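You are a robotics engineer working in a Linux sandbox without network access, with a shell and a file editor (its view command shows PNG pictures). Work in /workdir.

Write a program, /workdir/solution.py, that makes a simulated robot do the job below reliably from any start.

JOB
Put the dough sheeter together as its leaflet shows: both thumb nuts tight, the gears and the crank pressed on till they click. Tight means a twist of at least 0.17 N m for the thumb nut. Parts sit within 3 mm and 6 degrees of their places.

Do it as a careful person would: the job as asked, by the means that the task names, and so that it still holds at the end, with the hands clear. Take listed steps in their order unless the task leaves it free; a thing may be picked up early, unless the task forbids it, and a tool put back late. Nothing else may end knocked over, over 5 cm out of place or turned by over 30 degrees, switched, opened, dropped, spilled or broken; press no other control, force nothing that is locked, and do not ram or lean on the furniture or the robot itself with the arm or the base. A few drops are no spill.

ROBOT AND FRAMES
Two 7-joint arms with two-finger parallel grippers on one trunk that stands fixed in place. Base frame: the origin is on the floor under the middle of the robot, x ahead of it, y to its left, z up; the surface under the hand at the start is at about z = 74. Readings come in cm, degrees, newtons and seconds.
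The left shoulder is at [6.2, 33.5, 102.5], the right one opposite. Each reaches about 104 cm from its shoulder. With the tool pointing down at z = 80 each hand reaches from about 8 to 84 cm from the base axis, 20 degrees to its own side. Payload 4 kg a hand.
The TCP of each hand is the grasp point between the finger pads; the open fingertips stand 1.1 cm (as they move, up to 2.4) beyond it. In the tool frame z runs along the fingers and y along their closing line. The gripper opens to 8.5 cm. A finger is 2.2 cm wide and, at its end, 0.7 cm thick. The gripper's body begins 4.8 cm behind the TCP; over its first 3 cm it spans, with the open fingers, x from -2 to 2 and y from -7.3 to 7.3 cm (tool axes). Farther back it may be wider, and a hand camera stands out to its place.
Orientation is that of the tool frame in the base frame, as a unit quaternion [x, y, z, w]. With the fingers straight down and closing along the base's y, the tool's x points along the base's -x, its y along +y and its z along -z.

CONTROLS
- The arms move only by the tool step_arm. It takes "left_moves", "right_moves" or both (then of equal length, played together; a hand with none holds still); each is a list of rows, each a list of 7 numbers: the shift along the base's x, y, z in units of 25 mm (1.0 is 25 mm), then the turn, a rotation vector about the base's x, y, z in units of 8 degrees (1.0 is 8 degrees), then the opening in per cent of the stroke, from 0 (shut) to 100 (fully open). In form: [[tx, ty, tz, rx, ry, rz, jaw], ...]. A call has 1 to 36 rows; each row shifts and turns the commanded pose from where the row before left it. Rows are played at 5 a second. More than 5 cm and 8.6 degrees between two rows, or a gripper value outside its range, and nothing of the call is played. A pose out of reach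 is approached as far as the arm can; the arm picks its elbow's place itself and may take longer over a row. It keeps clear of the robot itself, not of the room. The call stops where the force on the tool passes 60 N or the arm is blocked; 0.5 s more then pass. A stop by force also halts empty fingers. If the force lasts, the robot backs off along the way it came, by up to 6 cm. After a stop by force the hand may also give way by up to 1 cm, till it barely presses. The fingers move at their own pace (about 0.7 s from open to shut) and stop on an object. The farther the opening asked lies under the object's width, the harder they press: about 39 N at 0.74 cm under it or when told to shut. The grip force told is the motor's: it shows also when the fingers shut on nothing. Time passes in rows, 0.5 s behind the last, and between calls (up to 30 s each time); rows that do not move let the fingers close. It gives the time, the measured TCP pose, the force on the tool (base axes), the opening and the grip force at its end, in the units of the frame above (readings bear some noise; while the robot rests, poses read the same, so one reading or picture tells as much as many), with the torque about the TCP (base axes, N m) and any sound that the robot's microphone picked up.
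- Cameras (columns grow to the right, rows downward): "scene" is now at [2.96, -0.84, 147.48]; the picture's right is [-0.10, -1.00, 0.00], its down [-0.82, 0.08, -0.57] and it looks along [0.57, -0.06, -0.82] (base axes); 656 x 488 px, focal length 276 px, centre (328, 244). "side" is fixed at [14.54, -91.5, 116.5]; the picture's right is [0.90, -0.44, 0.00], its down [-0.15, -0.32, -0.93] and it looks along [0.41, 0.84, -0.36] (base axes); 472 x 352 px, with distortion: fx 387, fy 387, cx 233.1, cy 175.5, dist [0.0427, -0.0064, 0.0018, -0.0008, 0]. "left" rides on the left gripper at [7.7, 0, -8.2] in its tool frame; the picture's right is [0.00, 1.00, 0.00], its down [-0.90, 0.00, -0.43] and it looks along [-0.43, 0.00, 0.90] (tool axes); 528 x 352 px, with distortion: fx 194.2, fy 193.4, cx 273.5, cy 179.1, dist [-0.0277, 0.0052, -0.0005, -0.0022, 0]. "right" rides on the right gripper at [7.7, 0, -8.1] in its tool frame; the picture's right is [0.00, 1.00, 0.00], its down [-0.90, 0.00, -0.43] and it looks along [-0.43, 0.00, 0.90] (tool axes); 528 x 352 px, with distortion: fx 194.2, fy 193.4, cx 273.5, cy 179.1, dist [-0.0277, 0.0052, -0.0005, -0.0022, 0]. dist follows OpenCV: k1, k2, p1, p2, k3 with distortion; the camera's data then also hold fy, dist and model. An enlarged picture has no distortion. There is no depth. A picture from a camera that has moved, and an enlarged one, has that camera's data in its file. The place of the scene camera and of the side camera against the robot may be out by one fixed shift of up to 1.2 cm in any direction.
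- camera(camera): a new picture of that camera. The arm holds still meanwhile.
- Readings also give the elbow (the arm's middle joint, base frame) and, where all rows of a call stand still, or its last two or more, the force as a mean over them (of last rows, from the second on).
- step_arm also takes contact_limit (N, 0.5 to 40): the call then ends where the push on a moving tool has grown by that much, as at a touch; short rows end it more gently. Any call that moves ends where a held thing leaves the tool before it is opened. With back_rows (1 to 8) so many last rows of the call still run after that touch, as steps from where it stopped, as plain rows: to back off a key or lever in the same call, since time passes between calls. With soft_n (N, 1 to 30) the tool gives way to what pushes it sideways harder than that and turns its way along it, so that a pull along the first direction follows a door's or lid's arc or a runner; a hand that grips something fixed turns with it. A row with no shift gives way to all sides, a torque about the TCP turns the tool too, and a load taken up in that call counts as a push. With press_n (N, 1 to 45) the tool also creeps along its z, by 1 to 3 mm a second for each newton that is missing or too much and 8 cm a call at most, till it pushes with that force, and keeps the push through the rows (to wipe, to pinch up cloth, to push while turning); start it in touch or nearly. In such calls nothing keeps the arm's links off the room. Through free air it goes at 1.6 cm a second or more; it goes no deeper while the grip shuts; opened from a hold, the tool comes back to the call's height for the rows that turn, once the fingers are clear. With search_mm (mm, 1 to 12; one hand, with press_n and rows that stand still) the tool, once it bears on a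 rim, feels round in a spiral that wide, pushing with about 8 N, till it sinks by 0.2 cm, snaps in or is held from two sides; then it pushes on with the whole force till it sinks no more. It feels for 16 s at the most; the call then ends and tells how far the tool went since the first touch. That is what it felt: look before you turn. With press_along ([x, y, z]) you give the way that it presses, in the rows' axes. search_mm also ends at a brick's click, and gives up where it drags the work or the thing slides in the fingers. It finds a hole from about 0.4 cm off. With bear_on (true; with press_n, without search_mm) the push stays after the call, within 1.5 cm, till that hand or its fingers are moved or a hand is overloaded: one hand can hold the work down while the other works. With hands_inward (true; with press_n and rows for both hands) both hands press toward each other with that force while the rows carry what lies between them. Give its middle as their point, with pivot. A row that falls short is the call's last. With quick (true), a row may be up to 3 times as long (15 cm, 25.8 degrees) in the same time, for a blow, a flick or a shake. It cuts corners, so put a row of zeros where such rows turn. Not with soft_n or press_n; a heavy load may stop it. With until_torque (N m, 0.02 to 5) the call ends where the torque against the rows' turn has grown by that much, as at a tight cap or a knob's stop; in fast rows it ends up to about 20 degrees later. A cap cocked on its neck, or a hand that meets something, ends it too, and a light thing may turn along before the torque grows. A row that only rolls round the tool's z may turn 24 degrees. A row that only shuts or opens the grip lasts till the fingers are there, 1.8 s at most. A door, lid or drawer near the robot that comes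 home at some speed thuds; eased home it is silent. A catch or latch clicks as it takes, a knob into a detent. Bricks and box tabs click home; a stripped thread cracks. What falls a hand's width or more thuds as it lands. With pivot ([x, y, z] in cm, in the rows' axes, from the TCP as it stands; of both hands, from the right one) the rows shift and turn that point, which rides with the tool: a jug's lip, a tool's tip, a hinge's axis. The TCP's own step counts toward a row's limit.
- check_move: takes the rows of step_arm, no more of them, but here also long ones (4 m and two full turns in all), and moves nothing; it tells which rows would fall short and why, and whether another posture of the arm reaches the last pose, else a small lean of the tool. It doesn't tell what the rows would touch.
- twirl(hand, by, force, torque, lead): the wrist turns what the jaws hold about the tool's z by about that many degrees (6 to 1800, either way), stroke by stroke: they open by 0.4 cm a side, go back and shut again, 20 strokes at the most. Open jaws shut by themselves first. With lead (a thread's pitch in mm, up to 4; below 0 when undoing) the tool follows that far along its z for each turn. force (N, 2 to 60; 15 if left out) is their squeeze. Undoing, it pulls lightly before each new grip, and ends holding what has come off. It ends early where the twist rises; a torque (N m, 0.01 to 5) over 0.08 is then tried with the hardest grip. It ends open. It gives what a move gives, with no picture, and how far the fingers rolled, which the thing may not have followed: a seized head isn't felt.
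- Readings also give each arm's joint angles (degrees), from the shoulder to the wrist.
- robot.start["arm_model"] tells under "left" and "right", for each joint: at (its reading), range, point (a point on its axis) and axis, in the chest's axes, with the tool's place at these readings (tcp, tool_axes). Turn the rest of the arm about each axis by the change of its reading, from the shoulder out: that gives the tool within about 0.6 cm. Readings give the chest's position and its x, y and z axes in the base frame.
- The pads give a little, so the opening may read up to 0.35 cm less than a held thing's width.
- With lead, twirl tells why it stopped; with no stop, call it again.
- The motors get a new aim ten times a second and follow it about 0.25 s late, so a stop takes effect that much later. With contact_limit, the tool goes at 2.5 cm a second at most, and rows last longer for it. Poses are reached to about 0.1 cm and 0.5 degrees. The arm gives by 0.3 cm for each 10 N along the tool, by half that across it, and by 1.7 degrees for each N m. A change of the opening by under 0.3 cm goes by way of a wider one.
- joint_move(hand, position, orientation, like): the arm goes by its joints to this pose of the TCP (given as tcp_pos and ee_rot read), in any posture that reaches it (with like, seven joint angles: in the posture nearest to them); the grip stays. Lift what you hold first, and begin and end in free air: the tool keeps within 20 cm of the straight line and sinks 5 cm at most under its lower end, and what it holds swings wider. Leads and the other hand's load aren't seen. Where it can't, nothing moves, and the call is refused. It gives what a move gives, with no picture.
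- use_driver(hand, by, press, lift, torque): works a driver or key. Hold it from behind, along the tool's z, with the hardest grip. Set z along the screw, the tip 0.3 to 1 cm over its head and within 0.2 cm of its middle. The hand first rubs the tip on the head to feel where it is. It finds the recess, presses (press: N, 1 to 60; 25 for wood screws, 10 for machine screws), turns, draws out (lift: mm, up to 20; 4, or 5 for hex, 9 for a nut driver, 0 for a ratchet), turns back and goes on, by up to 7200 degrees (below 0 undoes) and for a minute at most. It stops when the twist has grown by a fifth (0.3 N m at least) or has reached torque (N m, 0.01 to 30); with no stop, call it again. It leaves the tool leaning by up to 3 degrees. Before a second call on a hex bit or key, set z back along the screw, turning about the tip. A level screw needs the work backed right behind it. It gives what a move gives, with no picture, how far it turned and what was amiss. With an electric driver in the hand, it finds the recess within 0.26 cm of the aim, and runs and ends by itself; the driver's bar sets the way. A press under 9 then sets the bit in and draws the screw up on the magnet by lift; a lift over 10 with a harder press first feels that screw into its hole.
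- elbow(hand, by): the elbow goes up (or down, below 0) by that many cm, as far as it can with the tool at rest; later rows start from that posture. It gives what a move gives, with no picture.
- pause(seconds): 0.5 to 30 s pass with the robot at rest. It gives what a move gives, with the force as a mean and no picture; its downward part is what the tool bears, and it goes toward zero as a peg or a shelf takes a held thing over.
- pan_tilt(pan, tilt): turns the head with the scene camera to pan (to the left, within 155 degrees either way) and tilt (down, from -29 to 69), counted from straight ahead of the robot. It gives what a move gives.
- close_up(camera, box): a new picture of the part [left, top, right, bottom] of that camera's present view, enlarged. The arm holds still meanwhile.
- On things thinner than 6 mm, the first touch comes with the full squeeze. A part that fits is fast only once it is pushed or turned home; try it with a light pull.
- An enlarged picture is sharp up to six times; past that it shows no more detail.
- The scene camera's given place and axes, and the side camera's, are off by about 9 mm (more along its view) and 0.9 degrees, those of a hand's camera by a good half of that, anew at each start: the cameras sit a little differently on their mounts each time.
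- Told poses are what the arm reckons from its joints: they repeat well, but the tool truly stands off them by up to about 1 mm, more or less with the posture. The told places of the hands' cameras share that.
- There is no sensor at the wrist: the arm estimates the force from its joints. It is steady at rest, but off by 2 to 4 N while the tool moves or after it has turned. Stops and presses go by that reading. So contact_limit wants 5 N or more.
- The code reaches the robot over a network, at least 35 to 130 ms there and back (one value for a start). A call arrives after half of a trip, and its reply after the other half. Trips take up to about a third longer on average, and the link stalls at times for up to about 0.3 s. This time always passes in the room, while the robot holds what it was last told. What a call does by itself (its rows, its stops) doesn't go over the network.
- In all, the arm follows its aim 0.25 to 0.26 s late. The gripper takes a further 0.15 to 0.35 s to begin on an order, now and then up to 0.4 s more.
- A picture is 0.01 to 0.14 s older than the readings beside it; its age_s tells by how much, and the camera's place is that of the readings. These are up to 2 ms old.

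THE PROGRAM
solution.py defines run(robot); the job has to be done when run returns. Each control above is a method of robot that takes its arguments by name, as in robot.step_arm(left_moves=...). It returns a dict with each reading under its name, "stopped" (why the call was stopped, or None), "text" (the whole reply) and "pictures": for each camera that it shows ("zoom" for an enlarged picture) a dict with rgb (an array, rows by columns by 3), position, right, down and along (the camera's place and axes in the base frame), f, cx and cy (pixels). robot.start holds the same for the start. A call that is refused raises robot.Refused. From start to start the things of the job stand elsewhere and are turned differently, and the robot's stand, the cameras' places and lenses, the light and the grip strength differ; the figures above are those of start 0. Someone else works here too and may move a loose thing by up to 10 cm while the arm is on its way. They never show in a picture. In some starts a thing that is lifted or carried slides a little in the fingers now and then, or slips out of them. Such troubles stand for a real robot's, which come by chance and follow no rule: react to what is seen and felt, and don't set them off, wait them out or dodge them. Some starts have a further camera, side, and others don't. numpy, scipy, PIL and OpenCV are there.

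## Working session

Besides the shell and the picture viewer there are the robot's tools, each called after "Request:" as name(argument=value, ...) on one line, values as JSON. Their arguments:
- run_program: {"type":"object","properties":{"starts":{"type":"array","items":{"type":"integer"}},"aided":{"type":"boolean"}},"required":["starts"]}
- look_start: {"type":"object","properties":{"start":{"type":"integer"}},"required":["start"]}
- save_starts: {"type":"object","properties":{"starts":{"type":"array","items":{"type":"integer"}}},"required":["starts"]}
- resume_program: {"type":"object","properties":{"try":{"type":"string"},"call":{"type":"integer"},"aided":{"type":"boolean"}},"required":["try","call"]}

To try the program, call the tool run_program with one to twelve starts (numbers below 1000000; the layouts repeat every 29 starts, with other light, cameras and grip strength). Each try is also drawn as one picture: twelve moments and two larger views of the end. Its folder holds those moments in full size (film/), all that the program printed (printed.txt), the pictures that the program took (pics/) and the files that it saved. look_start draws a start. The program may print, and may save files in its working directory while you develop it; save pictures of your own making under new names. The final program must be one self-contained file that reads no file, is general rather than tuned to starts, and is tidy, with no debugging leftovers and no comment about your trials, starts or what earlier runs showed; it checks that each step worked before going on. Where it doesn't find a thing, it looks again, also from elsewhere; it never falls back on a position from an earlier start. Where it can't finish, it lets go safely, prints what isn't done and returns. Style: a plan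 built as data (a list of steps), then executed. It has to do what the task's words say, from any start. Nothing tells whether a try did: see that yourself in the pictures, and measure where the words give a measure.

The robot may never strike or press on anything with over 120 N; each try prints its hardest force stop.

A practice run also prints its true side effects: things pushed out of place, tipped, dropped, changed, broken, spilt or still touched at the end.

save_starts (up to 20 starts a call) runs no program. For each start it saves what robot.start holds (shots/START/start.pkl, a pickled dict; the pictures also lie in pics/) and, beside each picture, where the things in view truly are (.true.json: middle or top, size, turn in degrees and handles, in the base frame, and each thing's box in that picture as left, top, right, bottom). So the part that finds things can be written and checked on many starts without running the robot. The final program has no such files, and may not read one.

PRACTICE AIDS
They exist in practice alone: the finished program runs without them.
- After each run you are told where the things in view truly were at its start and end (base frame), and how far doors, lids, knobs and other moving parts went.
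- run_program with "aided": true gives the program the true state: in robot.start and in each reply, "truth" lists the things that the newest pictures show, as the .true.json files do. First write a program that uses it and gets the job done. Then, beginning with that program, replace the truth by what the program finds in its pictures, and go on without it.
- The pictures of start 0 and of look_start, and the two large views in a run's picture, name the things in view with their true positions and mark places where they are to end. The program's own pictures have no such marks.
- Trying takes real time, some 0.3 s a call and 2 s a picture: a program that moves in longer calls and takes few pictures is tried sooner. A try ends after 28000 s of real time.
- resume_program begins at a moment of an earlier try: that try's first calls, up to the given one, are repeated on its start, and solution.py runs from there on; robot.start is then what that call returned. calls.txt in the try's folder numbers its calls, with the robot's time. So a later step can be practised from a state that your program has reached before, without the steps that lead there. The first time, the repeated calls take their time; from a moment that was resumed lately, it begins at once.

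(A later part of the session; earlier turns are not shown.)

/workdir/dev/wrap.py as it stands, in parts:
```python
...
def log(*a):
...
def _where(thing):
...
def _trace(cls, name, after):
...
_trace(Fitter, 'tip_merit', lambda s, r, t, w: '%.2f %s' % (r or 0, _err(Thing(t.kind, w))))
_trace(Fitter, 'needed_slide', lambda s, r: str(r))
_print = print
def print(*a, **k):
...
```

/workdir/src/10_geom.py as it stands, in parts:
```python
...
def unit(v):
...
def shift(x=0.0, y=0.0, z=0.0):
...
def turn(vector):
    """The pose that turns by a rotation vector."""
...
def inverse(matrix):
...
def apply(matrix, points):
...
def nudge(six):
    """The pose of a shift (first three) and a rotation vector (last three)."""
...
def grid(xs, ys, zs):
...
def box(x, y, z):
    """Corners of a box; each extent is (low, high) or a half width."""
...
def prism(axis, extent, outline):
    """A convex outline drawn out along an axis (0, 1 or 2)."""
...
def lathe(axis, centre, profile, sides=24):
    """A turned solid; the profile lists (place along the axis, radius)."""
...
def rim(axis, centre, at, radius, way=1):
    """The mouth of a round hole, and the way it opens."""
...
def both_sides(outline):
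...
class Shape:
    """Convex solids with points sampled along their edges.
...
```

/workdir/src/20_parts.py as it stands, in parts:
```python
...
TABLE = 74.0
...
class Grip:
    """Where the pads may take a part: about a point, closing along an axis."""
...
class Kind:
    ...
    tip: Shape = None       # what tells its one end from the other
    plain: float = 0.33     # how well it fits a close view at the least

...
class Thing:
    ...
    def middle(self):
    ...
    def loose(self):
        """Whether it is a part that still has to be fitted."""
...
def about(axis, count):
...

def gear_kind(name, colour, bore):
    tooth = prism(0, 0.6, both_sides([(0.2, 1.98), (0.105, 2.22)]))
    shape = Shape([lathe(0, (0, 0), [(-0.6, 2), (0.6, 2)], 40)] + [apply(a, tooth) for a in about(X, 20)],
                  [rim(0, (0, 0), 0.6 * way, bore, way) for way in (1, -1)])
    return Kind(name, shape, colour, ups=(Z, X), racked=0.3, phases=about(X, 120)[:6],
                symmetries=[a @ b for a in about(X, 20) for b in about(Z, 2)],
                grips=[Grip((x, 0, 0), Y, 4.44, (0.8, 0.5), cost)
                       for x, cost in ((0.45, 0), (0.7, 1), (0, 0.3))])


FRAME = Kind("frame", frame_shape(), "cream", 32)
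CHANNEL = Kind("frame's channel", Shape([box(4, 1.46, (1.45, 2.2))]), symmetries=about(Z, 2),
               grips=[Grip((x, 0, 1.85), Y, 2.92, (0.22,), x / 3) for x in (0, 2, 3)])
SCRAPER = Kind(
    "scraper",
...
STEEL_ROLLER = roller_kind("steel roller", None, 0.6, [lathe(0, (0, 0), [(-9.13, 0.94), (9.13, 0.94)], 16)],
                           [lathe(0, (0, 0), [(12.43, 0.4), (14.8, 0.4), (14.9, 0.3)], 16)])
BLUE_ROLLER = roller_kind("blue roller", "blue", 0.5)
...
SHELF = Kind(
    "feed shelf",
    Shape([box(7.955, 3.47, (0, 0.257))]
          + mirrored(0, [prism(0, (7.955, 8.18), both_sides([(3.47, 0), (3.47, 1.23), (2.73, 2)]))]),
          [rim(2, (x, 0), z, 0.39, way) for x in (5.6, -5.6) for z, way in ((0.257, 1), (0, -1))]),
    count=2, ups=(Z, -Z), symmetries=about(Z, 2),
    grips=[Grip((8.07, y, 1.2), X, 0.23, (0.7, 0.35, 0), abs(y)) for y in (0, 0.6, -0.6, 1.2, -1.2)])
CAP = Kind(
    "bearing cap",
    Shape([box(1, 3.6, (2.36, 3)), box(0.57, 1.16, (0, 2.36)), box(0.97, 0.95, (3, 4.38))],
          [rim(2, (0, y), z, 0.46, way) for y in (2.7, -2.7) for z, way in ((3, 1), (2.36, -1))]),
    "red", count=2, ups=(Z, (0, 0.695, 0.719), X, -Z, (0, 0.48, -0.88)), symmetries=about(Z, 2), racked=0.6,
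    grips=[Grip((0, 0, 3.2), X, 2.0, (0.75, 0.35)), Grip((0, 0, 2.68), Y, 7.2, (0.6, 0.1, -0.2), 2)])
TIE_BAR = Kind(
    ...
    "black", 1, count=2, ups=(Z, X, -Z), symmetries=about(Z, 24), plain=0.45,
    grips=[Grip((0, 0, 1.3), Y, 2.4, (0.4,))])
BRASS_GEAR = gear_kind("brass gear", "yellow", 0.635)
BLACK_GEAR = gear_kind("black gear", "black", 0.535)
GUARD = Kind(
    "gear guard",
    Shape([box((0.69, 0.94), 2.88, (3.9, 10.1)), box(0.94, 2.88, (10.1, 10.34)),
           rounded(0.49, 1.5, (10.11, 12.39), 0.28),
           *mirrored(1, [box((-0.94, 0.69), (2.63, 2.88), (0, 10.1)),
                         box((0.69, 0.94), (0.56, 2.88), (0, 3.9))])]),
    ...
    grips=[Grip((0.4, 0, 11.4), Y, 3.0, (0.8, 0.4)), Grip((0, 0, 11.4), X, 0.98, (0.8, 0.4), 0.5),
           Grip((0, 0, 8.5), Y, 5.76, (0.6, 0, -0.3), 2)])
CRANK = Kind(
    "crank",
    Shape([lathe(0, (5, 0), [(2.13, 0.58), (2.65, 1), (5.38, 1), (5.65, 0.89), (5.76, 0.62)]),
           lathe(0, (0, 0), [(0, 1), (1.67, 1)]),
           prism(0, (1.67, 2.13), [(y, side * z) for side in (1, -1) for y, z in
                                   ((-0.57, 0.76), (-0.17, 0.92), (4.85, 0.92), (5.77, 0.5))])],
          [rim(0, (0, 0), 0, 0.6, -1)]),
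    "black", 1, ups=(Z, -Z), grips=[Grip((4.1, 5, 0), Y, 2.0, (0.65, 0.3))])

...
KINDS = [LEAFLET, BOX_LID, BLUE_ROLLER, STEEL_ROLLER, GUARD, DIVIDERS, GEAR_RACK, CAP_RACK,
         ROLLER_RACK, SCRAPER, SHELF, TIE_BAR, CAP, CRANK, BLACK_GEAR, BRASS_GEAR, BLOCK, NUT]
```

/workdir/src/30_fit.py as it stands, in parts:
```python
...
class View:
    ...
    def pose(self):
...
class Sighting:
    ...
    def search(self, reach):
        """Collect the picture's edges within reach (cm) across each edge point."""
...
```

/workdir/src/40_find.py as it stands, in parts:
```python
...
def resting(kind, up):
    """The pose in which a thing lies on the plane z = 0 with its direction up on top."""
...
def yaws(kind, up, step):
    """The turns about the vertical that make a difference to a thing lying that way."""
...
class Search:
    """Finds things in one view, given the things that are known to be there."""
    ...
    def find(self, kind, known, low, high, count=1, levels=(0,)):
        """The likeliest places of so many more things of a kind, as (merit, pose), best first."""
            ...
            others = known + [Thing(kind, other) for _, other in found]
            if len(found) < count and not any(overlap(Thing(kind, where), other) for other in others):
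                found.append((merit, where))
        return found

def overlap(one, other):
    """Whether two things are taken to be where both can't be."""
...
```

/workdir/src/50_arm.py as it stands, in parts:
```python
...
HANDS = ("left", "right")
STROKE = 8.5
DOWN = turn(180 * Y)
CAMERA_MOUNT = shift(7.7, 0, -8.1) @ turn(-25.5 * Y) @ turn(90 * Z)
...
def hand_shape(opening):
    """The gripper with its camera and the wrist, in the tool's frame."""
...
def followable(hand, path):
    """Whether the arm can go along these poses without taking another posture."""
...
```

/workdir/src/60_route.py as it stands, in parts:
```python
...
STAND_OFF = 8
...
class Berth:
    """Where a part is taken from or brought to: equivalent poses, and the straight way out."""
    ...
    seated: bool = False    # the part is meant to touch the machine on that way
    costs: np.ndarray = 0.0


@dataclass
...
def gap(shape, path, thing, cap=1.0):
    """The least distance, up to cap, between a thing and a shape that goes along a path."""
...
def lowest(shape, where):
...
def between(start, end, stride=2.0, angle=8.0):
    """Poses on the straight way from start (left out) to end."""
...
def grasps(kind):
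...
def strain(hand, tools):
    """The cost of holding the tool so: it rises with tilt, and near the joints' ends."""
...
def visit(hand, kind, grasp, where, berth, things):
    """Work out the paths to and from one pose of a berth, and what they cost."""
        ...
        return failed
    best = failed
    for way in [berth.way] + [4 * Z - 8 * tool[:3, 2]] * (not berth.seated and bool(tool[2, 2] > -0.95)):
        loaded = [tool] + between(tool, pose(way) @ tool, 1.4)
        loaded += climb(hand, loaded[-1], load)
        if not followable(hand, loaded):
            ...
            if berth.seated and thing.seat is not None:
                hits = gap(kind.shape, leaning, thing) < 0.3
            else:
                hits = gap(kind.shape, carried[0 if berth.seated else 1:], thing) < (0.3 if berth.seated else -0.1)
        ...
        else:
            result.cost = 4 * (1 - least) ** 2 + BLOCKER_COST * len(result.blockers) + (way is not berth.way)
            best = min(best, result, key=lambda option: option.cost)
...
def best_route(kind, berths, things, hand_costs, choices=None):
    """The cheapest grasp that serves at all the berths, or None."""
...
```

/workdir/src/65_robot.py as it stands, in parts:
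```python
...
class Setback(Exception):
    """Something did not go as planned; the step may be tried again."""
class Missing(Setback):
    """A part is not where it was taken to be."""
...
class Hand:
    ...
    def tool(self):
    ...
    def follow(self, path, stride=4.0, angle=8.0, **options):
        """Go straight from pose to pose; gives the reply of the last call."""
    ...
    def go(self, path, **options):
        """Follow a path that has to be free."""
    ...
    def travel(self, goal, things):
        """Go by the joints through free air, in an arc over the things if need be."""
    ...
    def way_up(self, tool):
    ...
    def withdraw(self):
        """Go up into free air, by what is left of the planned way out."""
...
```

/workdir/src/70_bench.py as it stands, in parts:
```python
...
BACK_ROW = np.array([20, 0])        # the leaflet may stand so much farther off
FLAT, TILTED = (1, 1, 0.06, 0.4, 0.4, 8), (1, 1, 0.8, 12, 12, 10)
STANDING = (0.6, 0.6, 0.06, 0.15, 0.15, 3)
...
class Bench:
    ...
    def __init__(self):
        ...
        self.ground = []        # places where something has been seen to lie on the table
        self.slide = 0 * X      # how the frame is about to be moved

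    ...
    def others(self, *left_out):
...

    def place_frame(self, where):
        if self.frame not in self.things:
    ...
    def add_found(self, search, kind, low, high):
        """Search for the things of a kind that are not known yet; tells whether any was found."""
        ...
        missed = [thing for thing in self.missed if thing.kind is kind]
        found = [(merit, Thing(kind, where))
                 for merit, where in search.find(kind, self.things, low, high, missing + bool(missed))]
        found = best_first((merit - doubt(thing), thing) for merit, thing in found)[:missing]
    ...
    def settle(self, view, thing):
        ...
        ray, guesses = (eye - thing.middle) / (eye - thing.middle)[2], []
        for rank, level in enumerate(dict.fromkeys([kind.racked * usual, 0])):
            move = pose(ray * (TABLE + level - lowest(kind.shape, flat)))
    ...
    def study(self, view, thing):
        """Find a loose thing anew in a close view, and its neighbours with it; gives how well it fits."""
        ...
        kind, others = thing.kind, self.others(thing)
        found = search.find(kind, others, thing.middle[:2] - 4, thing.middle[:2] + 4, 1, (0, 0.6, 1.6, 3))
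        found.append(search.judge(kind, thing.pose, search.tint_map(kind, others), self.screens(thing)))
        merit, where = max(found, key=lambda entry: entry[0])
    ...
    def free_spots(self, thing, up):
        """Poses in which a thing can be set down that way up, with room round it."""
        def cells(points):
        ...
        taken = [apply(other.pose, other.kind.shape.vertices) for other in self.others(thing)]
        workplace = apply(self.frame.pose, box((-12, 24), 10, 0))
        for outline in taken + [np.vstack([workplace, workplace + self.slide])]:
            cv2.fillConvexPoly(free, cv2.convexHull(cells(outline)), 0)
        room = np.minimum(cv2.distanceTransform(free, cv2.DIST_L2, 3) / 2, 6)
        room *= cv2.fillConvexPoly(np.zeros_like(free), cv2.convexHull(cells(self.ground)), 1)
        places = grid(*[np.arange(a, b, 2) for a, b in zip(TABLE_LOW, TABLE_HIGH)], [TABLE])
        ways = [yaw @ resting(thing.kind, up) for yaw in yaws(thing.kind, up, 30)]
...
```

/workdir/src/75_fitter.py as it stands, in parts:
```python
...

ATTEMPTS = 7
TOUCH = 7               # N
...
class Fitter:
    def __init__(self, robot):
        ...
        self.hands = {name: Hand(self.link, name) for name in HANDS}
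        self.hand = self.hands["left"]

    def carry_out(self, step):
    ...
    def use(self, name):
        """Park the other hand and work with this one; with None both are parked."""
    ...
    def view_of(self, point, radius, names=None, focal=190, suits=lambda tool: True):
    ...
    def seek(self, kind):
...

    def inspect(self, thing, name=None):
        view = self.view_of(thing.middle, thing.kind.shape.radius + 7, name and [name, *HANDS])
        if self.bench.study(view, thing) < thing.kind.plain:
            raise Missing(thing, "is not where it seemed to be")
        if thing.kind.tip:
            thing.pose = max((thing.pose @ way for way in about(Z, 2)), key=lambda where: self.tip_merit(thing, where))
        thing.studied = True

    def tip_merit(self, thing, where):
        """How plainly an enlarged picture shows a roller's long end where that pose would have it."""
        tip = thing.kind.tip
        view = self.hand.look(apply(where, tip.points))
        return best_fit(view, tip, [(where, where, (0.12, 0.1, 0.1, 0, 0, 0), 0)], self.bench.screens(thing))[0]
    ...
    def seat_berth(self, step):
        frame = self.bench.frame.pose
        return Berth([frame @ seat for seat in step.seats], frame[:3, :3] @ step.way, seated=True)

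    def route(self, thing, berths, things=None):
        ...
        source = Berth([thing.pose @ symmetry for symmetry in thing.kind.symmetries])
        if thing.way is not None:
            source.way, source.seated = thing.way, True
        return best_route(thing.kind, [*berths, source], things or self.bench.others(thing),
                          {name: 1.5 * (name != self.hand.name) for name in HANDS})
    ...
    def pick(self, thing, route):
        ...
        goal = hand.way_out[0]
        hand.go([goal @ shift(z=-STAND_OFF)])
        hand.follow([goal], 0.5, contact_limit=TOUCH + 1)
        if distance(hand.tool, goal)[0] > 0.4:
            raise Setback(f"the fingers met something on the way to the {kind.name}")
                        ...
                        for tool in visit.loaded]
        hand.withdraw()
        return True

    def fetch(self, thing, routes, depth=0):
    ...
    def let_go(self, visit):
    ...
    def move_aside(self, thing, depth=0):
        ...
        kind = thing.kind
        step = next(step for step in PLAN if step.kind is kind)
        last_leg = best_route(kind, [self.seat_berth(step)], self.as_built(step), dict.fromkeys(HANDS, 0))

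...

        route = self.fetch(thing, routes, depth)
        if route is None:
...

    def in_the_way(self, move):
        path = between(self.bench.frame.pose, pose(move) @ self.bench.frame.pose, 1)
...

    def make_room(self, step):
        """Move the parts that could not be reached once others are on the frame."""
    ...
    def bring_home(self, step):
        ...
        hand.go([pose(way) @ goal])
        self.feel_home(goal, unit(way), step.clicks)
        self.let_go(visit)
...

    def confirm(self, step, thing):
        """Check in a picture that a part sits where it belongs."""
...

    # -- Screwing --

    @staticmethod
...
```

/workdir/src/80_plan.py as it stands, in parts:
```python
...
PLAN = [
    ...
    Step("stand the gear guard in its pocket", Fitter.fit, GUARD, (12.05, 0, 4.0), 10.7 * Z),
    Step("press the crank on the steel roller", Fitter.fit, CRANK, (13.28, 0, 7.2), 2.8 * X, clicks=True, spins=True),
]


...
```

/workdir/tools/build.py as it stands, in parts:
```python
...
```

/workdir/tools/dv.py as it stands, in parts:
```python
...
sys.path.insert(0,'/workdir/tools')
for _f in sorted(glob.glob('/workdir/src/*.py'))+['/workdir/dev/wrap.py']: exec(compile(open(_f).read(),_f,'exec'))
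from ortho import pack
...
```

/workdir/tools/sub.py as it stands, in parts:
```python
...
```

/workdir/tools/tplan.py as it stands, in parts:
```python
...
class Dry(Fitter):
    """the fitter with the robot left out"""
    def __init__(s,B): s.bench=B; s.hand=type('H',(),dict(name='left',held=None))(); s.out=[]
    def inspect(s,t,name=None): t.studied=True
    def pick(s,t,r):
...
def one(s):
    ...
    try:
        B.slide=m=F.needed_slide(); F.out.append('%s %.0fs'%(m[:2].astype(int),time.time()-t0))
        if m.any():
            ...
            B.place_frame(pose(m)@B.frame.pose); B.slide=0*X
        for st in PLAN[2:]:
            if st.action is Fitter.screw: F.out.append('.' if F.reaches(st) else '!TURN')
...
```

```bash
cd /workdir && cp -r src /tmp/src_021 && cat > /tmp/e1.py <<'E'
import sys; sys.path.insert(0,'tools')
from sub import *
cut('20','def gear_kind','FRAME = Kind','''def gear_kind(name, colour, bore):
    """The face whose bore is chamfered goes onto the shaft first."""
    tooth = prism(0, 0.6, both_sides([(0.2, 1.98), (0.105, 2.22)]))
    solids = [lathe(0, (0, 0), [(-0.6, 2), (0.6, 2)], 40)] + [apply(way, tooth) for way in about(X, 20)]
    rims = [rim(0, (0, 0), 0.6, bore), rim(0, (0, 0), -0.6, bore + 0.15, -1)]
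    return Kind(name, Shape(solids, rims), colour, ups=(Z, X, -X), symmetries=about(X, 20), racked=0.3,
                phases=about(X, 120)[:6], tip=Shape([], rims, solids), slant=0.3,
                grips=[Grip((x, 0, 0), Y, 4.44, (0.8, 0.5), cost)
                       for x, cost in ((0.45, 0), (0.7, 1), (0, 0.3), (-0.45, 0.3))])


''')
cut('20','CHANNEL = Kind','SCRAPER = Kind','')
sub('20','0.635)','0.63)'); sub('20','0.535)','0.53)')
sub('20','''    plain: float''','''    slant: float = 0.0      # how far a camera has to look along its x to see that
    plain: float''')
sub('70','''        self.slide = 0 * X      # how the frame is about to be moved''','''        self.lane = []          # poses through which the frame is about to be pushed''')
sub('70','''        workplace = apply(self.frame.pose, box((-12, 24), 10, 0))
        for outline in taken + [np.vstack([workplace, workplace + self.slide])]:''','''        for outline in taken + [apply(where, box((-12, 24), 10, 0)) for where in [self.frame.pose, *self.lane]]:''')
cut('75','    def inspect(','    def tip_merit','''    def inspect(self, thing, name=None):
        kind, before = thing.kind, thing.pose
        view = self.view_of(thing.middle, kind.shape.radius + 7, name and [name, *HANDS], suits=lambda tool:
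                            abs(unit((inverse(before) @ tool @ CAMERA_MOUNT)[:3, 3])[0]) >= kind.slant)
        if self.bench.study(view, thing) < kind.plain:
            raise Missing(thing, "is not where it seemed to be")
        if kind.tip:
            thing.pose = max((thing.pose @ way for way in about(Z, 2)),
                             key=lambda where: self.tip_merit(thing, where) + 0.06 * where[:, 0] @ before[:, 0])
        thing.studied = True

''')
sub('75',"shows a roller's long end where","shows a part's telling end where")
cut('75','    def in_the_way','    def make_room','''    def in_the_way(self, lane):
        return [thing for thing in self.bench.others(self.bench.frame)
                if gap(FRAME.shape, lane, thing, 1.5) < gap(FRAME.shape, lane[0], thing, 1.5) - 0.2]

    def needed_pushes(self):
        """The least pushes after which the hands reach all the frame's seats, and the frame's way."""
        bench, start = self.bench, self.bench.frame.pose
        steps = sorted((step for step in PLAN[::-1] if step.kind), key=lambda step: step.action is Fitter.fit)

        def serves(where):
            bench.place_frame(where)
            hitch = next((step for step in steps if not self.reaches(step)), None)
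            steps.sort(key=lambda step: step is not hitch)
            bench.place_frame(start)
            return hitch is None

        options = [] if serves(start) else grid(range(-12, 13, 2), range(-18, 19, 2), range(-90, 91, 30))
        for amounts in sorted(options, key=lambda amounts: abs(amounts) @ (1, 1, 0.2) + 3 * np.count_nonzero(amounts)):
            pushes, lane = [amount * np.eye(6)[k] for k, amount in zip((1, 0, 5), amounts) if amount], [start]
            for push in pushes:
                lane += between(lane[-1], lane[-1] @ nudge(push), 1, 5)
            nearer = lane[-1][0, 3] < start[0, 3] - 1
            on_the_table = apply(lane[-1], FRAME.shape.vertices)[:, 0].min() > np.min(bench.ground, 0)[0] - 4
            if (nearer and on_the_table and all(thing.loose for thing in self.in_the_way(lane))
                    and serves(lane[-2]) and serves(lane[-1])):
                return pushes, lane
        return [], []

    def bring_near(self, step):
        """Push the frame to where the hands can work on it, if they can't where it is."""
        bench = self.bench
        for _ in range(3):
            pushes, bench.lane = self.needed_pushes()
            if not pushes:
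                break
            for thing in self.in_the_way(bench.lane):
                if thing in self.in_the_way(bench.lane):
                    self.move_aside(thing)
            for push in pushes:
                self.push_frame(push)
        bench.lane = []

    def push_frame(self, push):
        """Push with open fingers: lengthwise against two brackets, else from within the channel."""
        bench, options = self.bench, []
        stance = shift(3.1 * np.sign(push[0]), 0, 8) if push[0] else shift(z=2.7) @ turn(90 * Z)
        give = np.sign(push) * (1, 0.7, 0, 0, 0, 6)
        for hand, flip in itertools.product(self.hands.values(), about(Z, 2)):
            start, end = (bench.frame.pose @ nudge(six) @ stance @ DOWN @ flip for six in (0 * push, push))
            path = np.array([*hand.way_up(start)[::-1], start, *between(start, end), *hand.way_up(end)])
            if followable(hand.name, path):
                options.append((strain(hand.name, path).max() - 4 * gap(hand_shape(STROKE), path[:3], bench.frame),
                                hand, start, end))
        if not options:
            raise Setback("no hand can push the frame")
        _, hand, start, end = min(options, key=lambda option: option[0])
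        way_in = [*hand.way_up(start)[::-1], start]
        self.use(hand.name).travel(way_in[0], bench.things)
        hand.opening, hand.way_out = STROKE, way_in[::-1]
        hand.go(way_in, contact_limit=TOUCH + 2)
        hand.follow([bench.frame.pose @ nudge(push + give) @ inverse(bench.frame.pose) @ start, end], 0.3, 1.5)
        hand.way_out = [hand.aim, *hand.way_up(hand.aim)]
        bench.place_frame(hand.aim @ inverse(start) @ bench.frame.pose)
        self.seek(FRAME)

''')
cut('75','        self.feel_home(goal, unit(way), step.clicks)','    def confirm','''        if not self.feel_home(goal, unit(way), step.clicks):
            if thing.kind.tip:
                hand.hold = hand.hold @ turn(180 * Z)
                hand.grasp = replace(hand.grasp, pose=turn(180 * Z) @ hand.grasp.pose)
            raise Setback(f"the {thing.kind.name} did not click this way round")
        self.let_go(visit)
        self.confirm(step, thing)

    def feel_home(self, goal, out, clicks):
        """Move in to the goal, feeling round where the part bears on a rim; False if a due click fails to come."""
        hand, sounds, inward = self.hand, len(self.link.sounds), (-out).tolist()

        def short():
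            return (hand.tool - goal)[:3, 3] @ out

        def clicked():
            return any(word in str(self.link.sounds[sounds:]) for word in ("snap", "click"))

        for _ in range(4):
            hand.follow([pose(-(short() + 0.45) * out) @ hand.aim], 0.3, contact_limit=TOUCH)
            if short() < 0.15 or (clicks and clicked()):
                if clicks and not clicked():
                    hand.follow([hand.aim] * 5, press_n=12, press_along=inward)
                return clicked() or not clicks
            hand.follow([hand.aim] * 3, press_n=9, search_mm=3, press_along=inward)
        raise Setback(f"the {hand.held.kind.name} stopped {short():.1f} cm short of its seat")

''')
sub('dev/wrap.py',"_trace(Fitter, 'needed_slide', lambda s, r: str(r))","_trace(Fitter, 'needed_pushes', lambda s, r: str(r[0]))\n_trace(Fitter, 'push_frame', lambda s, r, p: '%s -> %s' % (p, _where(s.bench.frame)))")
cut('tools/tplan.py',"        B.slide=m=","        for st in PLAN[2:]","        F.bring_near(None); F.out.append('%.0fs'%(time.time()-t0))\n")
sub('tools/tplan.py',"    def inspect(s,t","    def push_frame(s,p): s.out.append('push%s'%p[[0,1,5]].astype(int)); s.bench.place_frame(s.bench.frame.pose@nudge(p))\n    def inspect(s,t")
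E
python3 /tmp/e1.py && time python3 tools/tplan.py 10 0 1 17 2 8 28 3
```

```text
 0 [cap l3>58,8] push[-6  0  0] 23s l1 l1 l2 l2 l1 l3 r5 r0 r0 r0 r0 . r1 . r6 r4 r6 r1 39s
10 [cap l1>56,-10] [cap l1>70,48] [block l5>52,32] [nut l1>66,-12] push[ 0 -6  0] push[-8  0  0] push[ 0  0 60] 36s l1 l1 l2 l2 l1 l3 r5 l2 l0 l0 l1 . r3 . l15 [gear r7>52,-18] l7 l4 !! no grasp reaches the crank 80s
 1 push[ 0 -2  0] 19s l1 l3 l3 r4 l2 l3 [guard r14>50,-24] r3 r0 r2 l3 l1 . r3 . r7 r4 r4 [crank r2>68,-38] r1 49s
17 [block l1>56,18] [nut l1>46,24] push[10  0  0] 22s l1 l1 l2 l3 l1 l3 l3 l2 l3 l1 l0 . r2 . r6 r4 r4 r1 41s
 2 7s l1 l3 l2 l6 l1 l3 l4 l0 r13 l2 l0 . l0 . l5 l4 [guard r4>42,8] r4 !! no grasp reaches the crank 36s
28 6s !! no grasp reaches the gear guard 12s
 3 7s l1 l2 l2 l2 l1 l3 l3 l1 r4 l2 l0 . l1 . l7 l4 l4 r2 25s
 8 8s r3 r4 r2 l10 l0 l3 l4 l0 [cap l5>60,0 TIPPED] [cap l3>60,0 TIPPED] [cap l3>60,0 TIPPED] [cap l3>60,0 TIPPED] !! no grasp takes the bearing cap to its seat 54s
real	2m55.890s
user	5m25.016s
sys	0m1.261s
```

```bash
cd /workdir && cat > /tmp/w1.py <<'E'
import sys; sys.path.insert(0,'tools')
from tplan import *
for s,k in ((10,CRANK),(2,CRANK),(28,GUARD),(8,CAP)):
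    B=world(s)
    for t in B.loose(k):
        print(s,where_is(t),[(o.kind.name,round(gap(k.shape,t.pose,o,6.),1)) for o in B.others(t) if gap(k.shape,t.pose,o,6.)<6], 'frame',where_is(B.frame)[:35])
        for h in HANDS:
            G=grasps(k); st=strain(h,t.pose@np.array([g.pose for g in G])); ok=np.flatnonzero(np.isfinite(st))
            print('   ',h,len(ok),'min %.1f'%st.min(),[(round(st[i]),round(min(99,visit(h,k,G[i],t.pose,Berth([t.pose]),B.others(t)).cost))) for i in ok[np.argsort(st[ok])][:12]])
for s in range(29):
    B=world(s); print(s,where_is(B.loose(CRANK)[0])[:34],end=' | ')
E
python3 /tmp/w1.py; python3 - <<'E'
import cv2,numpy as np
ims=[cv2.imread('/workdir/view/found%d.png'%s)[:,500:2100] for s in (2,28,8)]
ims=[cv2.resize(i,(640,int(640*i.shape[0]/i.shape[1])),interpolation=cv2.INTER_AREA) for i in ims]
h=max(i.shape[0] for i in ims); ims=[np.pad(i,((0,h-i.shape[0]),(0,0),(0,0))) for i in ims]
cv2.imwrite('/workdir/view/a.png',np.hstack(ims))
E
```

```text
10 [ 76.23 -31.18  75.  ] yaw -92.9 up [0. 0. 1.] low 0.00 [] frame [69.5  15.5  82.95] yaw 3.0 up [0. 
    left 0 min inf []
    right 8 min 1.0 [(1, 99), (1, 99), (1, 99), (1, 99), (1, 99), (1, 99), (1, 99), (1, 99)]
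2 [ 76.25 -29.41  75.  ] yaw -82.9 up [0. 0. 1.] low 0.00 [('gear guard', np.float64(3.7))] frame [56.3  11.4  82.95] yaw -81.0 up [0
    left 0 min inf []
    right 4 min 1.4 [(1, 99), (1, 99), (1, 99), (1, 99)]
28 [62.8 -2.5 74.9] yaw -14.3 up [-1.   -0.01  0.  ] low -0.07 [('frame', np.float64(0.8)), ('leaflet', np.float64(4.1)), ('gear rack', np.float64(1.0)), ('brass gear', np.float64(2.4)), ('thumb nut', np.float64(3.0))] frame [52.5   8.7  82.95] yaw -91.0 up [0
    left 44 min 0.2 [(0, 99), (0, 99), (0, 99), (0, 99), (0, 99), (0, 99), (1, 99), (1, 99), (1, 99), (1, 99), (1, 99), (1, 99)]
    right 30 min 0.1 [(0, 99), (0, 99), (0, 99), (0, 99), (0, 99), (0, 99), (1, 99), (1, 99), (1, 99), (1, 99), (1, 99), (1, 99)]
8 [ 27.1 -11.2  76.2] yaw 70.2 up [0. 0. 1.] low 0.01 [('frame', np.float64(5.6)), ('feed shelf', np.float64(3.9)), ('bearing block', np.float64(5.7))] frame [45.5  -2.3  82.95] yaw -92.0 up [0
    left 75 min 0.1 [(0, 0), (0, 0), (0, 0), (0, 0), (0, 0), (0, 0), (0, 0), (0, 0), (0, 0), (0, 0), (1, 0), (1, 0)]
    right 53 min 0.3 [(0, 0), (0, 0), (0, 0), (0, 0), (0, 0), (0, 0), (0, 0), (0, 0), (0, 0), (0, 0), (1, 0), (1, 0)]
8 [32.4 12.3 75.2] yaw 159.1 up [1.   0.   0.01] low 0.20 [('frame', np.float64(4.9)), ('blue roller', np.float64(5.5)), ('steel roller', np.float64(0.6)), ('cap rack', np.float64(-0.3)), ('roller rack', np.float64(3.2)), ('scraper', np.float64(5.9))] frame [45.5  -2.3  82.95] yaw -92.0 up [0
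    left 27 min 0.1 [(0, 99), (0, 99), (0, 99), (0, 22), (0, 22), (0, 22), (0, 99), (0, 99), (0, 99), (1, 99), (1, 99), (1, 99)]
    right 54 min 0.1 [(0, 99), (0, 99), (0, 99), (0, 22), (0, 22), (0, 22), (1, 99), (1, 99), (1, 99), (1, 99), (1, 99), (1, 99)]
0 [ 58.9  -42.66  75.  ] yaw -81.3 u | 1 [ 75.46 -39.55  75.  ] yaw -73.7 u | 2 [ 76.25 -29.41  75.  ] yaw -82.9 u | 3 [ 55.82 -22.92  75.  ] yaw -73.9 u | 4 [ 59.   -41.21  75.  ] yaw -61.0 u | 5 [ 69.3  -30.12  75.  ] yaw -56.8 u | 6 [ 73.41 -17.47  75.  ] yaw -120.4  | 7 [ 60.94 -35.45  75.  ] yaw -74.3 u | 8 [ 53.25 -40.92  75.  ] yaw -62.2 u | 9 [ 54.22 -38.2   75.  ] yaw -82.8 u | 10 [ 76.23 -31.18  75.  ] yaw -92.9 u | 11 [ 75.11 -33.44  75.  ] yaw -80.2 u | 12 [ 64.62 -22.91  75.  ] yaw -80.5 u | 13 [ 74.35 -35.66  75.  ] yaw -93.2 u | 14 [ 58.16 -33.23  75.  ] yaw -120.2  | 15 [ 66.49 -39.78  75.  ] yaw -113.7  | 16 [ 68.22 -35.85  75.  ] yaw -99.1 u | 17 [ 73.61 -37.21  75.  ] yaw -93.1 u | 18 [ 56.3  -18.34  75.  ] yaw -79.3 u | 19 [ 54.95 -46.79  75.  ] yaw -105.9  | 20 [ 73.79 -33.84  75.  ] yaw -85.6 u | 21 [ 57.39 -29.8   75.  ] yaw -125.0  | 22 [ 55.38 -25.69  75.  ] yaw -59.7 u | 23 [ 55.45 -23.12  75.  ] yaw -111.9  | 24 [ 70.09 -25.17  75.  ] yaw -83.4 u | 25 [ 58.48 -30.57  75.  ] yaw -66.1 u | 26 [ 60.45 -38.7   75.  ] yaw -96.9 u | 27 [ 67.49 -40.84  75.  ] yaw -124.0  | 28 [ 56.61 -33.82  75.  ] yaw -104.8  | 
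```

View /workdir/view/a.png

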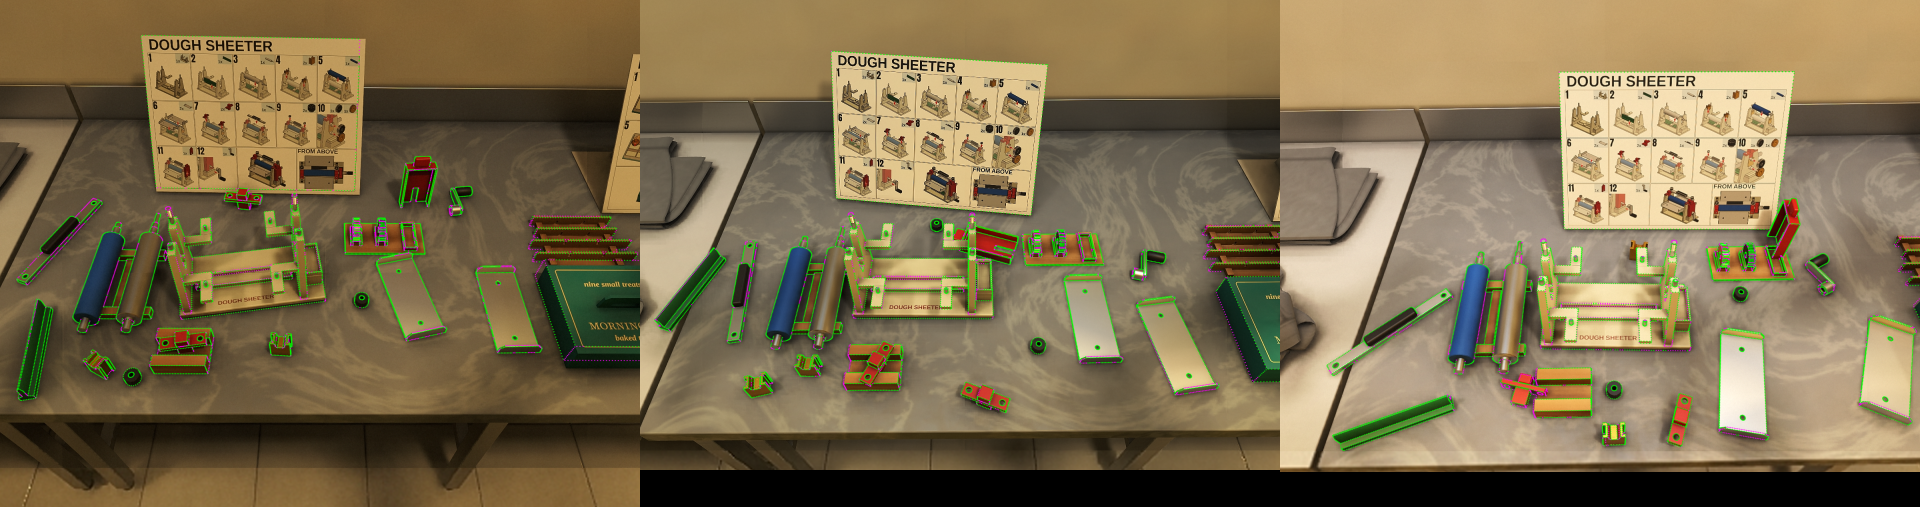

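```bash
cd /workdir && cat > /tmp/e2.py <<'E'
import sys; sys.path.insert(0,'tools')
from sub import *
sub('20','''ups=(Z, -Z), grips=[Grip((4.1, 5, 0), Y, 2.0, (0.65, 0.3))])''','''ups=(Z, -Z),
    grips=[Grip((4.1, 5, 0), Y, 2.0, (0.65, 0.3)), Grip((1.9, 2.5, 0), X, 0.46, (0.7, 0.4, 0), 3)])''')
sub('20','''           Grip((0, 0, 8.5), Y, 5.76, (0.6, 0, -0.3), 2)])''','''           Grip((0, 0, 8.5), Y, 5.76, (0.6, 0, -0.3), 2),
           *[Grip((-0.2, y, z), Y, 0.25, (0.6, 0.2), 4) for y in (2.755, -2.755) for z in (4, 7)]])''')
sub('20','''Grip((0, 0, 2.68), Y, 7.2, (0.6, 0.1, -0.2), 2)])''','''Grip((0, 0, 2.68), Y, 7.2, (0.6, 0.1, -0.2), 2),
           Grip((0, 0, 3.95), Y, 1.9, (0.7, 0), 3)])''')
E
python3 /tmp/e2.py; cat > tools/treg.py <<'E'
"""which ways of lying can be turned into which in one carry, on an empty table"""
from tplan import *
def one(k):
    k=KIND[k]; out=[]
    for a in k.ups:
        row=[]
        for b in k.ups:
            src=Berth([shift(45,10,TABLE)@turn(40*Z)@resting(k,a)@s for s in k.symmetries])
            dst=Berth([shift(45,0,TABLE)@y@resting(k,b)@s for y in yaws(k,b,30) for s in k.symmetries])
            r=best_route(k,[dst,src],[Thing(FRAME,shift(200),np.eye(4))],dict.fromkeys(HANDS,0))
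            row.append('%2.0f/%.1f'%(r.cost,r.grasp.width) if r else '  --  ')
        out.append('   %-20s %s'%(np.round(a,1),'  '.join(row)))
    return k.name+'\n'+'\n'.join(out)
import multiprocessing as mp
with mp.Pool(2) as p: print('\n'.join(p.map(one,sys.argv[1:] or [k.name for k in KINDS if k.grips and len(k.ups)>1 and k is not BLACK_GEAR],1)))
E
time python3 tools/treg.py
```

```text
gear guard
   [0. 0. 1.]            0/3.0  10/3.0  11/5.8  11/1.0
   [1. 0. 0.]           11/3.0   2/5.8    --      --  
   [-1. -0. -0.]        12/5.8    --     2/5.8    --  
   [0. 1. 0.]           11/1.0    --      --    17/1.0
scraper
   [0. 0. 1.]            0/0.8    --  
   [ 0.   0.9 -0.3]       --      --  
feed shelf
   [0. 0. 1.]            0/0.2    --  
   [-0. -0. -1.]          --      --  
tie bar
   [0. 0. 1.]            0/1.8    --      --  
   [0. 1. 0.]             --      --      --  
   [-0. -0. -1.]          --      --      --  
bearing cap
   [0. 0. 1.]            0/2.0   2/2.0  11/7.2    --      --  
   [0.  0.7 0.7]         2/2.0   0/2.0  16/1.9    --    12/2.0
   [1. 0. 0.]           11/7.2  16/1.9   2/7.2  12/7.2    --  
   [-0. -0. -1.]          --      --    12/7.2   0/2.0   1/2.0
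   [ 0.   0.5 -0.9]       --    12/2.0    --     1/2.0   0/2.0
crank
   [0. 0. 1.]            0/2.0    --  
   [-0. -0. -1.]          --     0/2.0
brass gear
   [0. 0. 1.]            0/4.4  11/4.4  11/4.4
   [1. 0. 0.]           10/4.4   0/4.4    --  
   [-1. -0. -0.]        11/4.4    --     0/4.4
bearing block
   [0. 0. 1.]            0/2.0  12/3.2   9/2.0    --  
   [1. 0. 0.]           12/3.2   2/3.2    --    12/3.2
   [0. 1. 0.]            9/2.0    --     0/2.0   9/2.0
   [-0. -0. -1.]          --    12/3.2   9/2.0   0/2.0
thumb nut
   [0. 0. 1.]            0/2.4   9/2.4    --  
   [1. 0. 0.]            9/2.4   0/2.4    --  
   [-0. -0. -1.]          --      --     0/2.4
real	0m8.232s
user	0m13.089s
sys	0m0.303s
```

```bash
cd /workdir && cat > /tmp/e3.py <<'E'
import sys; sys.path.insert(0,'tools')
from sub import *
sub('20','''grips=[Grip((0, 0, 1.3), Y, 2.4, (0.4,))])''','''grips=[Grip((0, 0, 1.3), Y, 2.4, (0.4,)), Grip((0, 0, 0.85), Y, 2.4, (0.1,), 3)])''')
# ways out of a berth
sub('60','''    costs: np.ndarray = 0.0
''','''    costs: np.ndarray = 0.0
    aside: np.ndarray = None    # a step sideways after that way, past what overhangs the seat
''')
cut('60','''    best = failed
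''','''        loaded += climb''','''    best, ways = failed, [[berth.way]]
    if berth.seated:
        ways.append([berth.way, berth.way + berth.aside])
    elif tool[2, 2] > -0.95:
        ways.append([4 * Z - 8 * tool[:3, 2]])
    for rank, way in enumerate(ways):
        loaded = [tool]
        for offset in way:
            loaded += between(loaded[-1], pose(offset) @ tool, 1.4)
''')
sub('60','''                hits = gap(kind.shape, leaning, thing) < 0.3
''','''                hits = gap(kind.shape, leaning, thing) < 0.3 or (
                    gap(kind.shape, where, thing) > 0.5 and gap(kind.shape, carried, thing) < 0)
''')
sub('60','+ (way is not berth.way)','+ rank')
sub('75','''frame[:3, :3] @ step.way, seated=True)''','''frame[:3, :3] @ step.way, seated=True,
                     aside=2 * np.sign(step.seat[1]) * frame[:3, 1])''')
# relays with a look ahead
cut('75','''        last_leg = best_route''','''        route = self.fetch(thing, routes, depth)''','''
        def berth(spots, costs=0.0):
            return Berth([spot @ symmetry for spot in spots for symmetry in kind.symmetries], costs=costs)

        def onward_costs(spots):
            things = self.as_built(step) + [other for other in self.bench.others(thing) if other.loose]
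            leg = best_route(kind, [self.seat_berth(step), berth(spots)], things, dict.fromkeys(HANDS, 0))
            legs = [leg and best_route(kind, [berth([spot])], things, {leg.hand: 0}, [leg.grasp]) for spot in spots]
            return np.repeat([leg.cost if leg else math.inf for leg in legs], len(kind.symmetries))

        def routes(_):
            for foresee, up in itertools.product((True, False), kind.ups):
                spots = self.bench.free_spots(thing, up)
                if spots:
                    yield self.route(thing, [berth(spots, onward_costs(spots) if foresee else 0.0)])

''')
sub('75','''        step = next(step for step in PLAN if step.kind is kind)
''','''        steps = [step for step in PLAN if step.kind is kind and step.action is Fitter.fit]
        step = steps[sum(other.kind is kind for other in self.bench.machine)]
''')
# failed picks
sub('75','''        if thing.way is not None:
            source.way, source.seated = thing.way, True
''','''        tools = np.array(source.poses) @ np.array([grasp.pose for grasp in grasps(thing.kind)])[:, None]
        source.costs = sum(3 * (abs(tools - tool)[..., 2:] < (0.15, 0.5)).all((-1, -2)) for tool in self.failed_picks)
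        if thing.way is not None:
            source.way, source.seated, source.aside = thing.way, True, self.bench.outward(thing.middle)
''')
sub('75','''2 * np.sign(step.seat[1]) * frame[:3, 1])''','''self.bench.outward(apply(frame, step.seat)))''')
sub('70','''    def place_frame(''','''    def outward(self, point):
        """A short step from a point over the frame toward the nearer of its long sides."""
        return 2 * np.sign(apply(inverse(self.frame.pose), point)[1]) * self.frame.pose[:3, 1]

    def levels(self, low, high):
        """The heights at which a part may have come to lie in a region."""
        points = np.vstack([apply(thing.pose, thing.kind.shape.feelers) for thing in self.things])
        top = points[((points[:, :2] > low) & (points[:, :2] < high)).all(1), 2].max(initial=0) - TABLE
        return [level for level in (0, 0.6, 3, *LEDGES, 13) if level <= max(top + 0.5, 3)]

    def place_frame(''')
sub('70','''FLAT, TILTED =''','''LEDGES = (1.45, 4.8, 8.84)         # heights of the frame's base, the box lid and the feed shelves
FLAT, TILTED =''')
sub('70','''        found = [(merit, Thing(kind, where))
                 for merit, where in search.find(kind, self.things, low, high, missing + bool(missed))]''','''        levels = self.levels(low, high) if missed else [0]
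        found = [(merit, Thing(kind, where))
                 for merit, where in search.find(kind, self.things, low, high, missing + bool(missed), levels)]''')
sub('70','''        found = search.find(kind, others, thing.middle[:2] - 4, thing.middle[:2] + 4, 1, (0, 0.6, 1.6, 3))
''','''        low, high = thing.middle[:2] - 4, thing.middle[:2] + 4
        found = search.find(kind, others, low, high, 1, self.levels(low, high))
''')
sub('70','''        for rank, level in enumerate(dict.fromkeys([kind.racked * usual, 0])):''','''        ledges = [level for level in LEDGES if abs(lowest(kind.shape, flat) - TABLE - level) < 0.5 + 0.1 * level]
        for rank, level in enumerate(dict.fromkeys([kind.racked * usual, 0, *ledges])):''')
sub('40','''            if len(found) < count and not any(overlap(Thing(kind, where), other) for other in others):
''','''            if len(found) < count and borne(Thing(kind, where), known) and not any(
                    overlap(Thing(kind, where), other) for other in others):
''')
sub('40','''def overlap(''','''def borne(thing, others):
    """Whether a thing lies low enough for the table, or near enough to another, to rest on it."""
    shape = thing.kind.shape
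    return lowest(shape, thing.pose) < TABLE + 3.6 or any(gap(shape, thing.pose, other) < 0.9 for other in others)


def overlap(''')
sub('75','''        self.hand = self.hands["left"]
''','''        self.hand, self.failed_picks = self.hands["left"], []
''')
sub('75','''        hand.go([goal @ shift(z=-STAND_OFF)])
        hand.follow([goal]''','''        hand.go([goal @ shift(z=-STAND_OFF)])
        self.failed_picks.append(goal)
        hand.follow([goal]''')
sub('75','''        hand.withdraw()
        return True''','''        hand.withdraw()
        self.failed_picks.clear()
        return True''')
sub('75','ATTEMPTS = 7','ATTEMPTS = 9')
sub('75','''    # -- Screwing --
''','''    def recheck(self, step):
        """Look again at the parts that merely rest on the frame, and put right what has shifted."""
        for earlier in PLAN[:PLAN.index(step)]:
            if earlier.kind in (SHELF, GUARD):
                seated = [thing for thing in self.bench.machine
                          if thing.kind is earlier.kind and np.allclose(thing.seat[:3, 3], earlier.seat)]
                if seated:
                    self.view_of(seated[0].middle, 1)
                    self.confirm(earlier, seated[0])
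                else:
                    self.fit(earlier)

    # -- Screwing --
''')
sub('80','''clicks=True, spins=True),
''','''clicks=True, spins=True),
    Step("see that the shelves and the guard still sit", Fitter.recheck),
''')
E
python3 /tmp/e3.py; grep -E "found bearing cap|slipped" runs/021_start9/log.txt | head -8 | cut -c1-150; cat > /tmp/w2.py <<'E'
import sys; sys.path.insert(0,'tools')
from dv import *
import re
ns=[int(m.group(1)) for l in open('runs/021_start9/log.txt') for m in [re.search(r'#(\d+) found bearing cap',l)] if m][1:19]
for n in ns:
    B,v,a,k,tr=case('021_9',n); B.lane=[]; t0=time.time(); r=B.add_found(Search(v),*a)
    if r:
        t=B.things[-1]; print(n,where_is(t),err(t),'%.0fs'%(time.time()-t0),end=' -> '); m=B.study(v,t); print('%.2f'%m,err(t))
    else: print(n,'-','%.0fs'%(time.time()-t0))
E
python3 /tmp/w2.py
```

```text
  68.3   #1 found bearing cap [26.4   6.26 76.2 ] ERR [ 0.   -0.04 -0.  ] tilt 0 [28.28 -3.76 76.16] ERR [ 0.08 -0.06 -0.04] tilt 0 1.9s
 425.9 Setback (set a feed shelf on the pins of the other side): the feed shelf slipped out of the fingers
 532.2 Setback (set a bearing cap on the plain end): the bearing cap slipped out of the fingers
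 535.4   #94 found bearing cap 0.2s
 542.4   #95 found bearing cap 1.8s
 551.0   #96 found bearing cap 0.7s
 553.6   #97 found bearing cap 1.0s
 557.0   #98 found bearing cap 0.1s
94 [38.37  0.97 83.79] yaw 146.1 up [1. 0. 0.] low 8.78 ERR [-0.03 -0.03 -0.01] tilt 90 3s -> 0.59 ERR [-0.03 -0.03 -0.02] tilt 90
95 [38.38  0.92 83.84] yaw 33.1 up [ 1.  0. -0.] low 8.83 ERR [-0.02 -0.08  0.04] tilt 90 9s -> 0.61 ERR [-0.02 -0.08  0.04] tilt 90
96 [40.88  3.39 89.44] yaw 87.1 up [ 0.    0.48 -0.88] low 13.02 ERR [2.48 2.39 5.64] tilt 90 3s -> 0.61 ERR [2.55 2.38 5.75] tilt 90
97 - 2s
98 - 0s
99 - 1s
100 [38.33  0.97 83.78] yaw 79.1 up [ 1.  0. -0.] low 8.77 ERR [-0.07 -0.03 -0.02] tilt 90 4s -> 0.55 ERR [-0.06 -0.05  0.03] tilt 90
101 - 3s
102 - 0s
103 - 2s
104 - 2s
105 - 1s
106 - 0s
107 - 0s
108 - 0s
109 - 2s
110 - 2s
111 - 0s
```

```bash
cd /workdir && sed -i "s/s.out=\[\]$/s.out=[]; s.failed_picks=[]/" tools/tplan.py && time python3 tools/tplan.py 10 2 8 28 1 5
```

```text
 2 12s l1 l3 l2 l6 l1 l3 l4 l0 r13 l2 l0 . l0 . l5 l4 [guard r5>42,8] r4 [crank r3>50,-20] r1 44s
10 [cap l4>70,48] [cap l4>56,-10] [block r7>68,-24] [nut r2>66,-12] push[ 0 -6  0] push[-8  0  0] push[ 0  0 60] 40s l3 l1 l2 r4 l2 l3 r5 l2 l0 l0 l1 . r3 . l15 [gear r6>52,32] l5 l4 [crank r5>52,-10] l2 76s
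 8 8s r3 r4 r2 l10 l0 l3 l4 l0 [cap l13>30,-8 TIPPED] l14 l0 l0 . l1 . l5 l4 r6 r1 45s
28 7s l1 !! no grasp reaches the blue roller 21s
 1 push[ 0 -2  0] 18s l1 l3 l3 r4 l2 l3 [guard r15>50,-24] r3 r0 r2 l3 l1 . r3 . r7 r4 r4 [crank r2>68,-38] r1 53s
 5 9s l1 [roller l1>70,12] l5 l2 l2 l0 l3 l4 l0 l0 l0 l0 . l0 . l4 l4 l4 r3 45s
real	2m24.602s
user	4m38.593s
sys	0m1.640s
```

```bash
cd /workdir && cat > /tmp/w1.py <<'E'
import sys; sys.path.insert(0,'tools')
from tplan import *
for s,k in ((28,BLUE_ROLLER),(28,STEEL_ROLLER),(28,GUARD)):
    B=world(s)
    for t in B.loose(k):
        print(s,where_is(t),[(o.kind.name,round(float(gap(k.shape,t.pose,o,6.)),1)) for o in B.others(t) if gap(k.shape,t.pose,o,6.)<6], len(B.free_spots(t,Z)))
        for h in HANDS:
            G=grasps(k); st=strain(h,t.pose@np.array([g.pose for g in G])); ok=np.flatnonzero(np.isfinite(st))
            print('   ',h,len(ok),'min %.1f'%st.min(),[(round(st[i]),round(min(99,visit(h,k,G[i],t.pose,Berth([t.pose]),B.others(t)).cost))) for i in ok[np.argsort(st[ok])][:12]])
E
python3 /tmp/w1.py
```

```text
28 [51.3 32.5 76.5] yaw -0.9 up [ 0.02 -0.    1.  ] low 0.28 [('steel roller', 2.9), ('roller rack', -0.2), ('tie bar', 5.2), ('bearing block', 4.4), ('bearing block', 3.7)] 0
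    left 37 min 0.0 [(0, 0), (0, 0), (0, 0), (0, 0), (0, 0), (0, 0), (0, 0), (0, 1), (0, 0), (0, 1), (0, 0), (0, 1)]
    right 20 min 2.2 [(2, 1), (2, 3), (2, 1), (2, 3), (2, 1), (2, 2), (2, 1), (2, 2), (3, 1), (3, 2), (3, 1), (3, 2)]
28 [52.5 25.5 76.5] yaw -0.6 up [ 0.01 -0.    1.  ] low 0.35 [('frame', 2.5), ('blue roller', 2.9), ('cap rack', 3.2), ('roller rack', -0.1), ('bearing block', 1.8)] 0
    left 42 min 0.0 [(0, 99), (0, 99), (0, 99), (0, 99), (0, 99), (0, 99), (0, 99), (0, 99), (0, 99), (0, 99), (0, 99), (0, 99)]
    right 36 min 0.5 [(1, 99), (1, 99), (1, 99), (1, 99), (1, 99), (1, 99), (1, 99), (1, 99), (1, 99), (1, 99), (1, 99), (1, 99)]
28 [62.8 -2.5 74.9] yaw -14.3 up [-1.   -0.01  0.  ] low -0.07 [('frame', 0.8), ('leaflet', 4.1), ('gear rack', 1.0), ('brass gear', 2.4), ('thumb nut', 3.0)] 66
    left 88 min 0.2 [(0, 99), (0, 99), (0, 0), (0, 0), (0, 99), (0, 99), (0, 0), (0, 0), (0, 99), (0, 99), (0, 99), (0, 99)]
    right 68 min 0.1 [(0, 99), (0, 99), (0, 99), (0, 99), (0, 99), (0, 99), (0, 99), (0, 0), (0, 0), (0, 0), (0, 0), (0, 0)]
```

```bash
cd /workdir && cat > /tmp/e4.py <<'E'
import sys; sys.path.insert(0,'tools')
from sub import *
sub('70','''        room *= cv2.fillConvexPoly(np.zeros_like(free), cv2.convexHull(cells(self.ground)), 1)
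''','''        known = cv2.rectangle(np.zeros_like(room), cv2.boundingRect(cells(self.ground)), 1.5, cv2.FILLED)
        room = np.minimum(room, cv2.fillConvexPoly(known, cv2.convexHull(cells(self.ground)), 6))
''')
sub('70','np.minimum(cv2.distanceTransform(free, cv2.DIST_L2, 3) / 2, 6)','cv2.distanceTransform(free, cv2.DIST_L2, 3) / 2')
E
python3 /tmp/e4.py; python3 tools/tplan.py 28 10; python3 tools/build.py ATTEMPTS=5; (python3 tools/tplan.py > data/tplan.txt 2>&1 &)
```

```text
28 11s l1 [roller l1>34,-16] l5 l2 l3 l0 l3 l4 l0 l2 l0 l0 . l0 . l5 l4 [guard r11>44,-34 TIPPED] [guard l14>36,-10] l4 r2 61s
10 [cap l4>50,44] [cap l4>56,-10] [block l6>72,50] [nut l1>66,-12] push[ 0 -6  0] push[-8  0  0] push[ 0  0 60] 37s l1 l1 l2 l2 l1 l3 r5 l2 l0 l0 l1 . r3 . l15 [gear r6>52,32] l5 l4 [crank r5>52,-10] l2 76s
2241 lines
```

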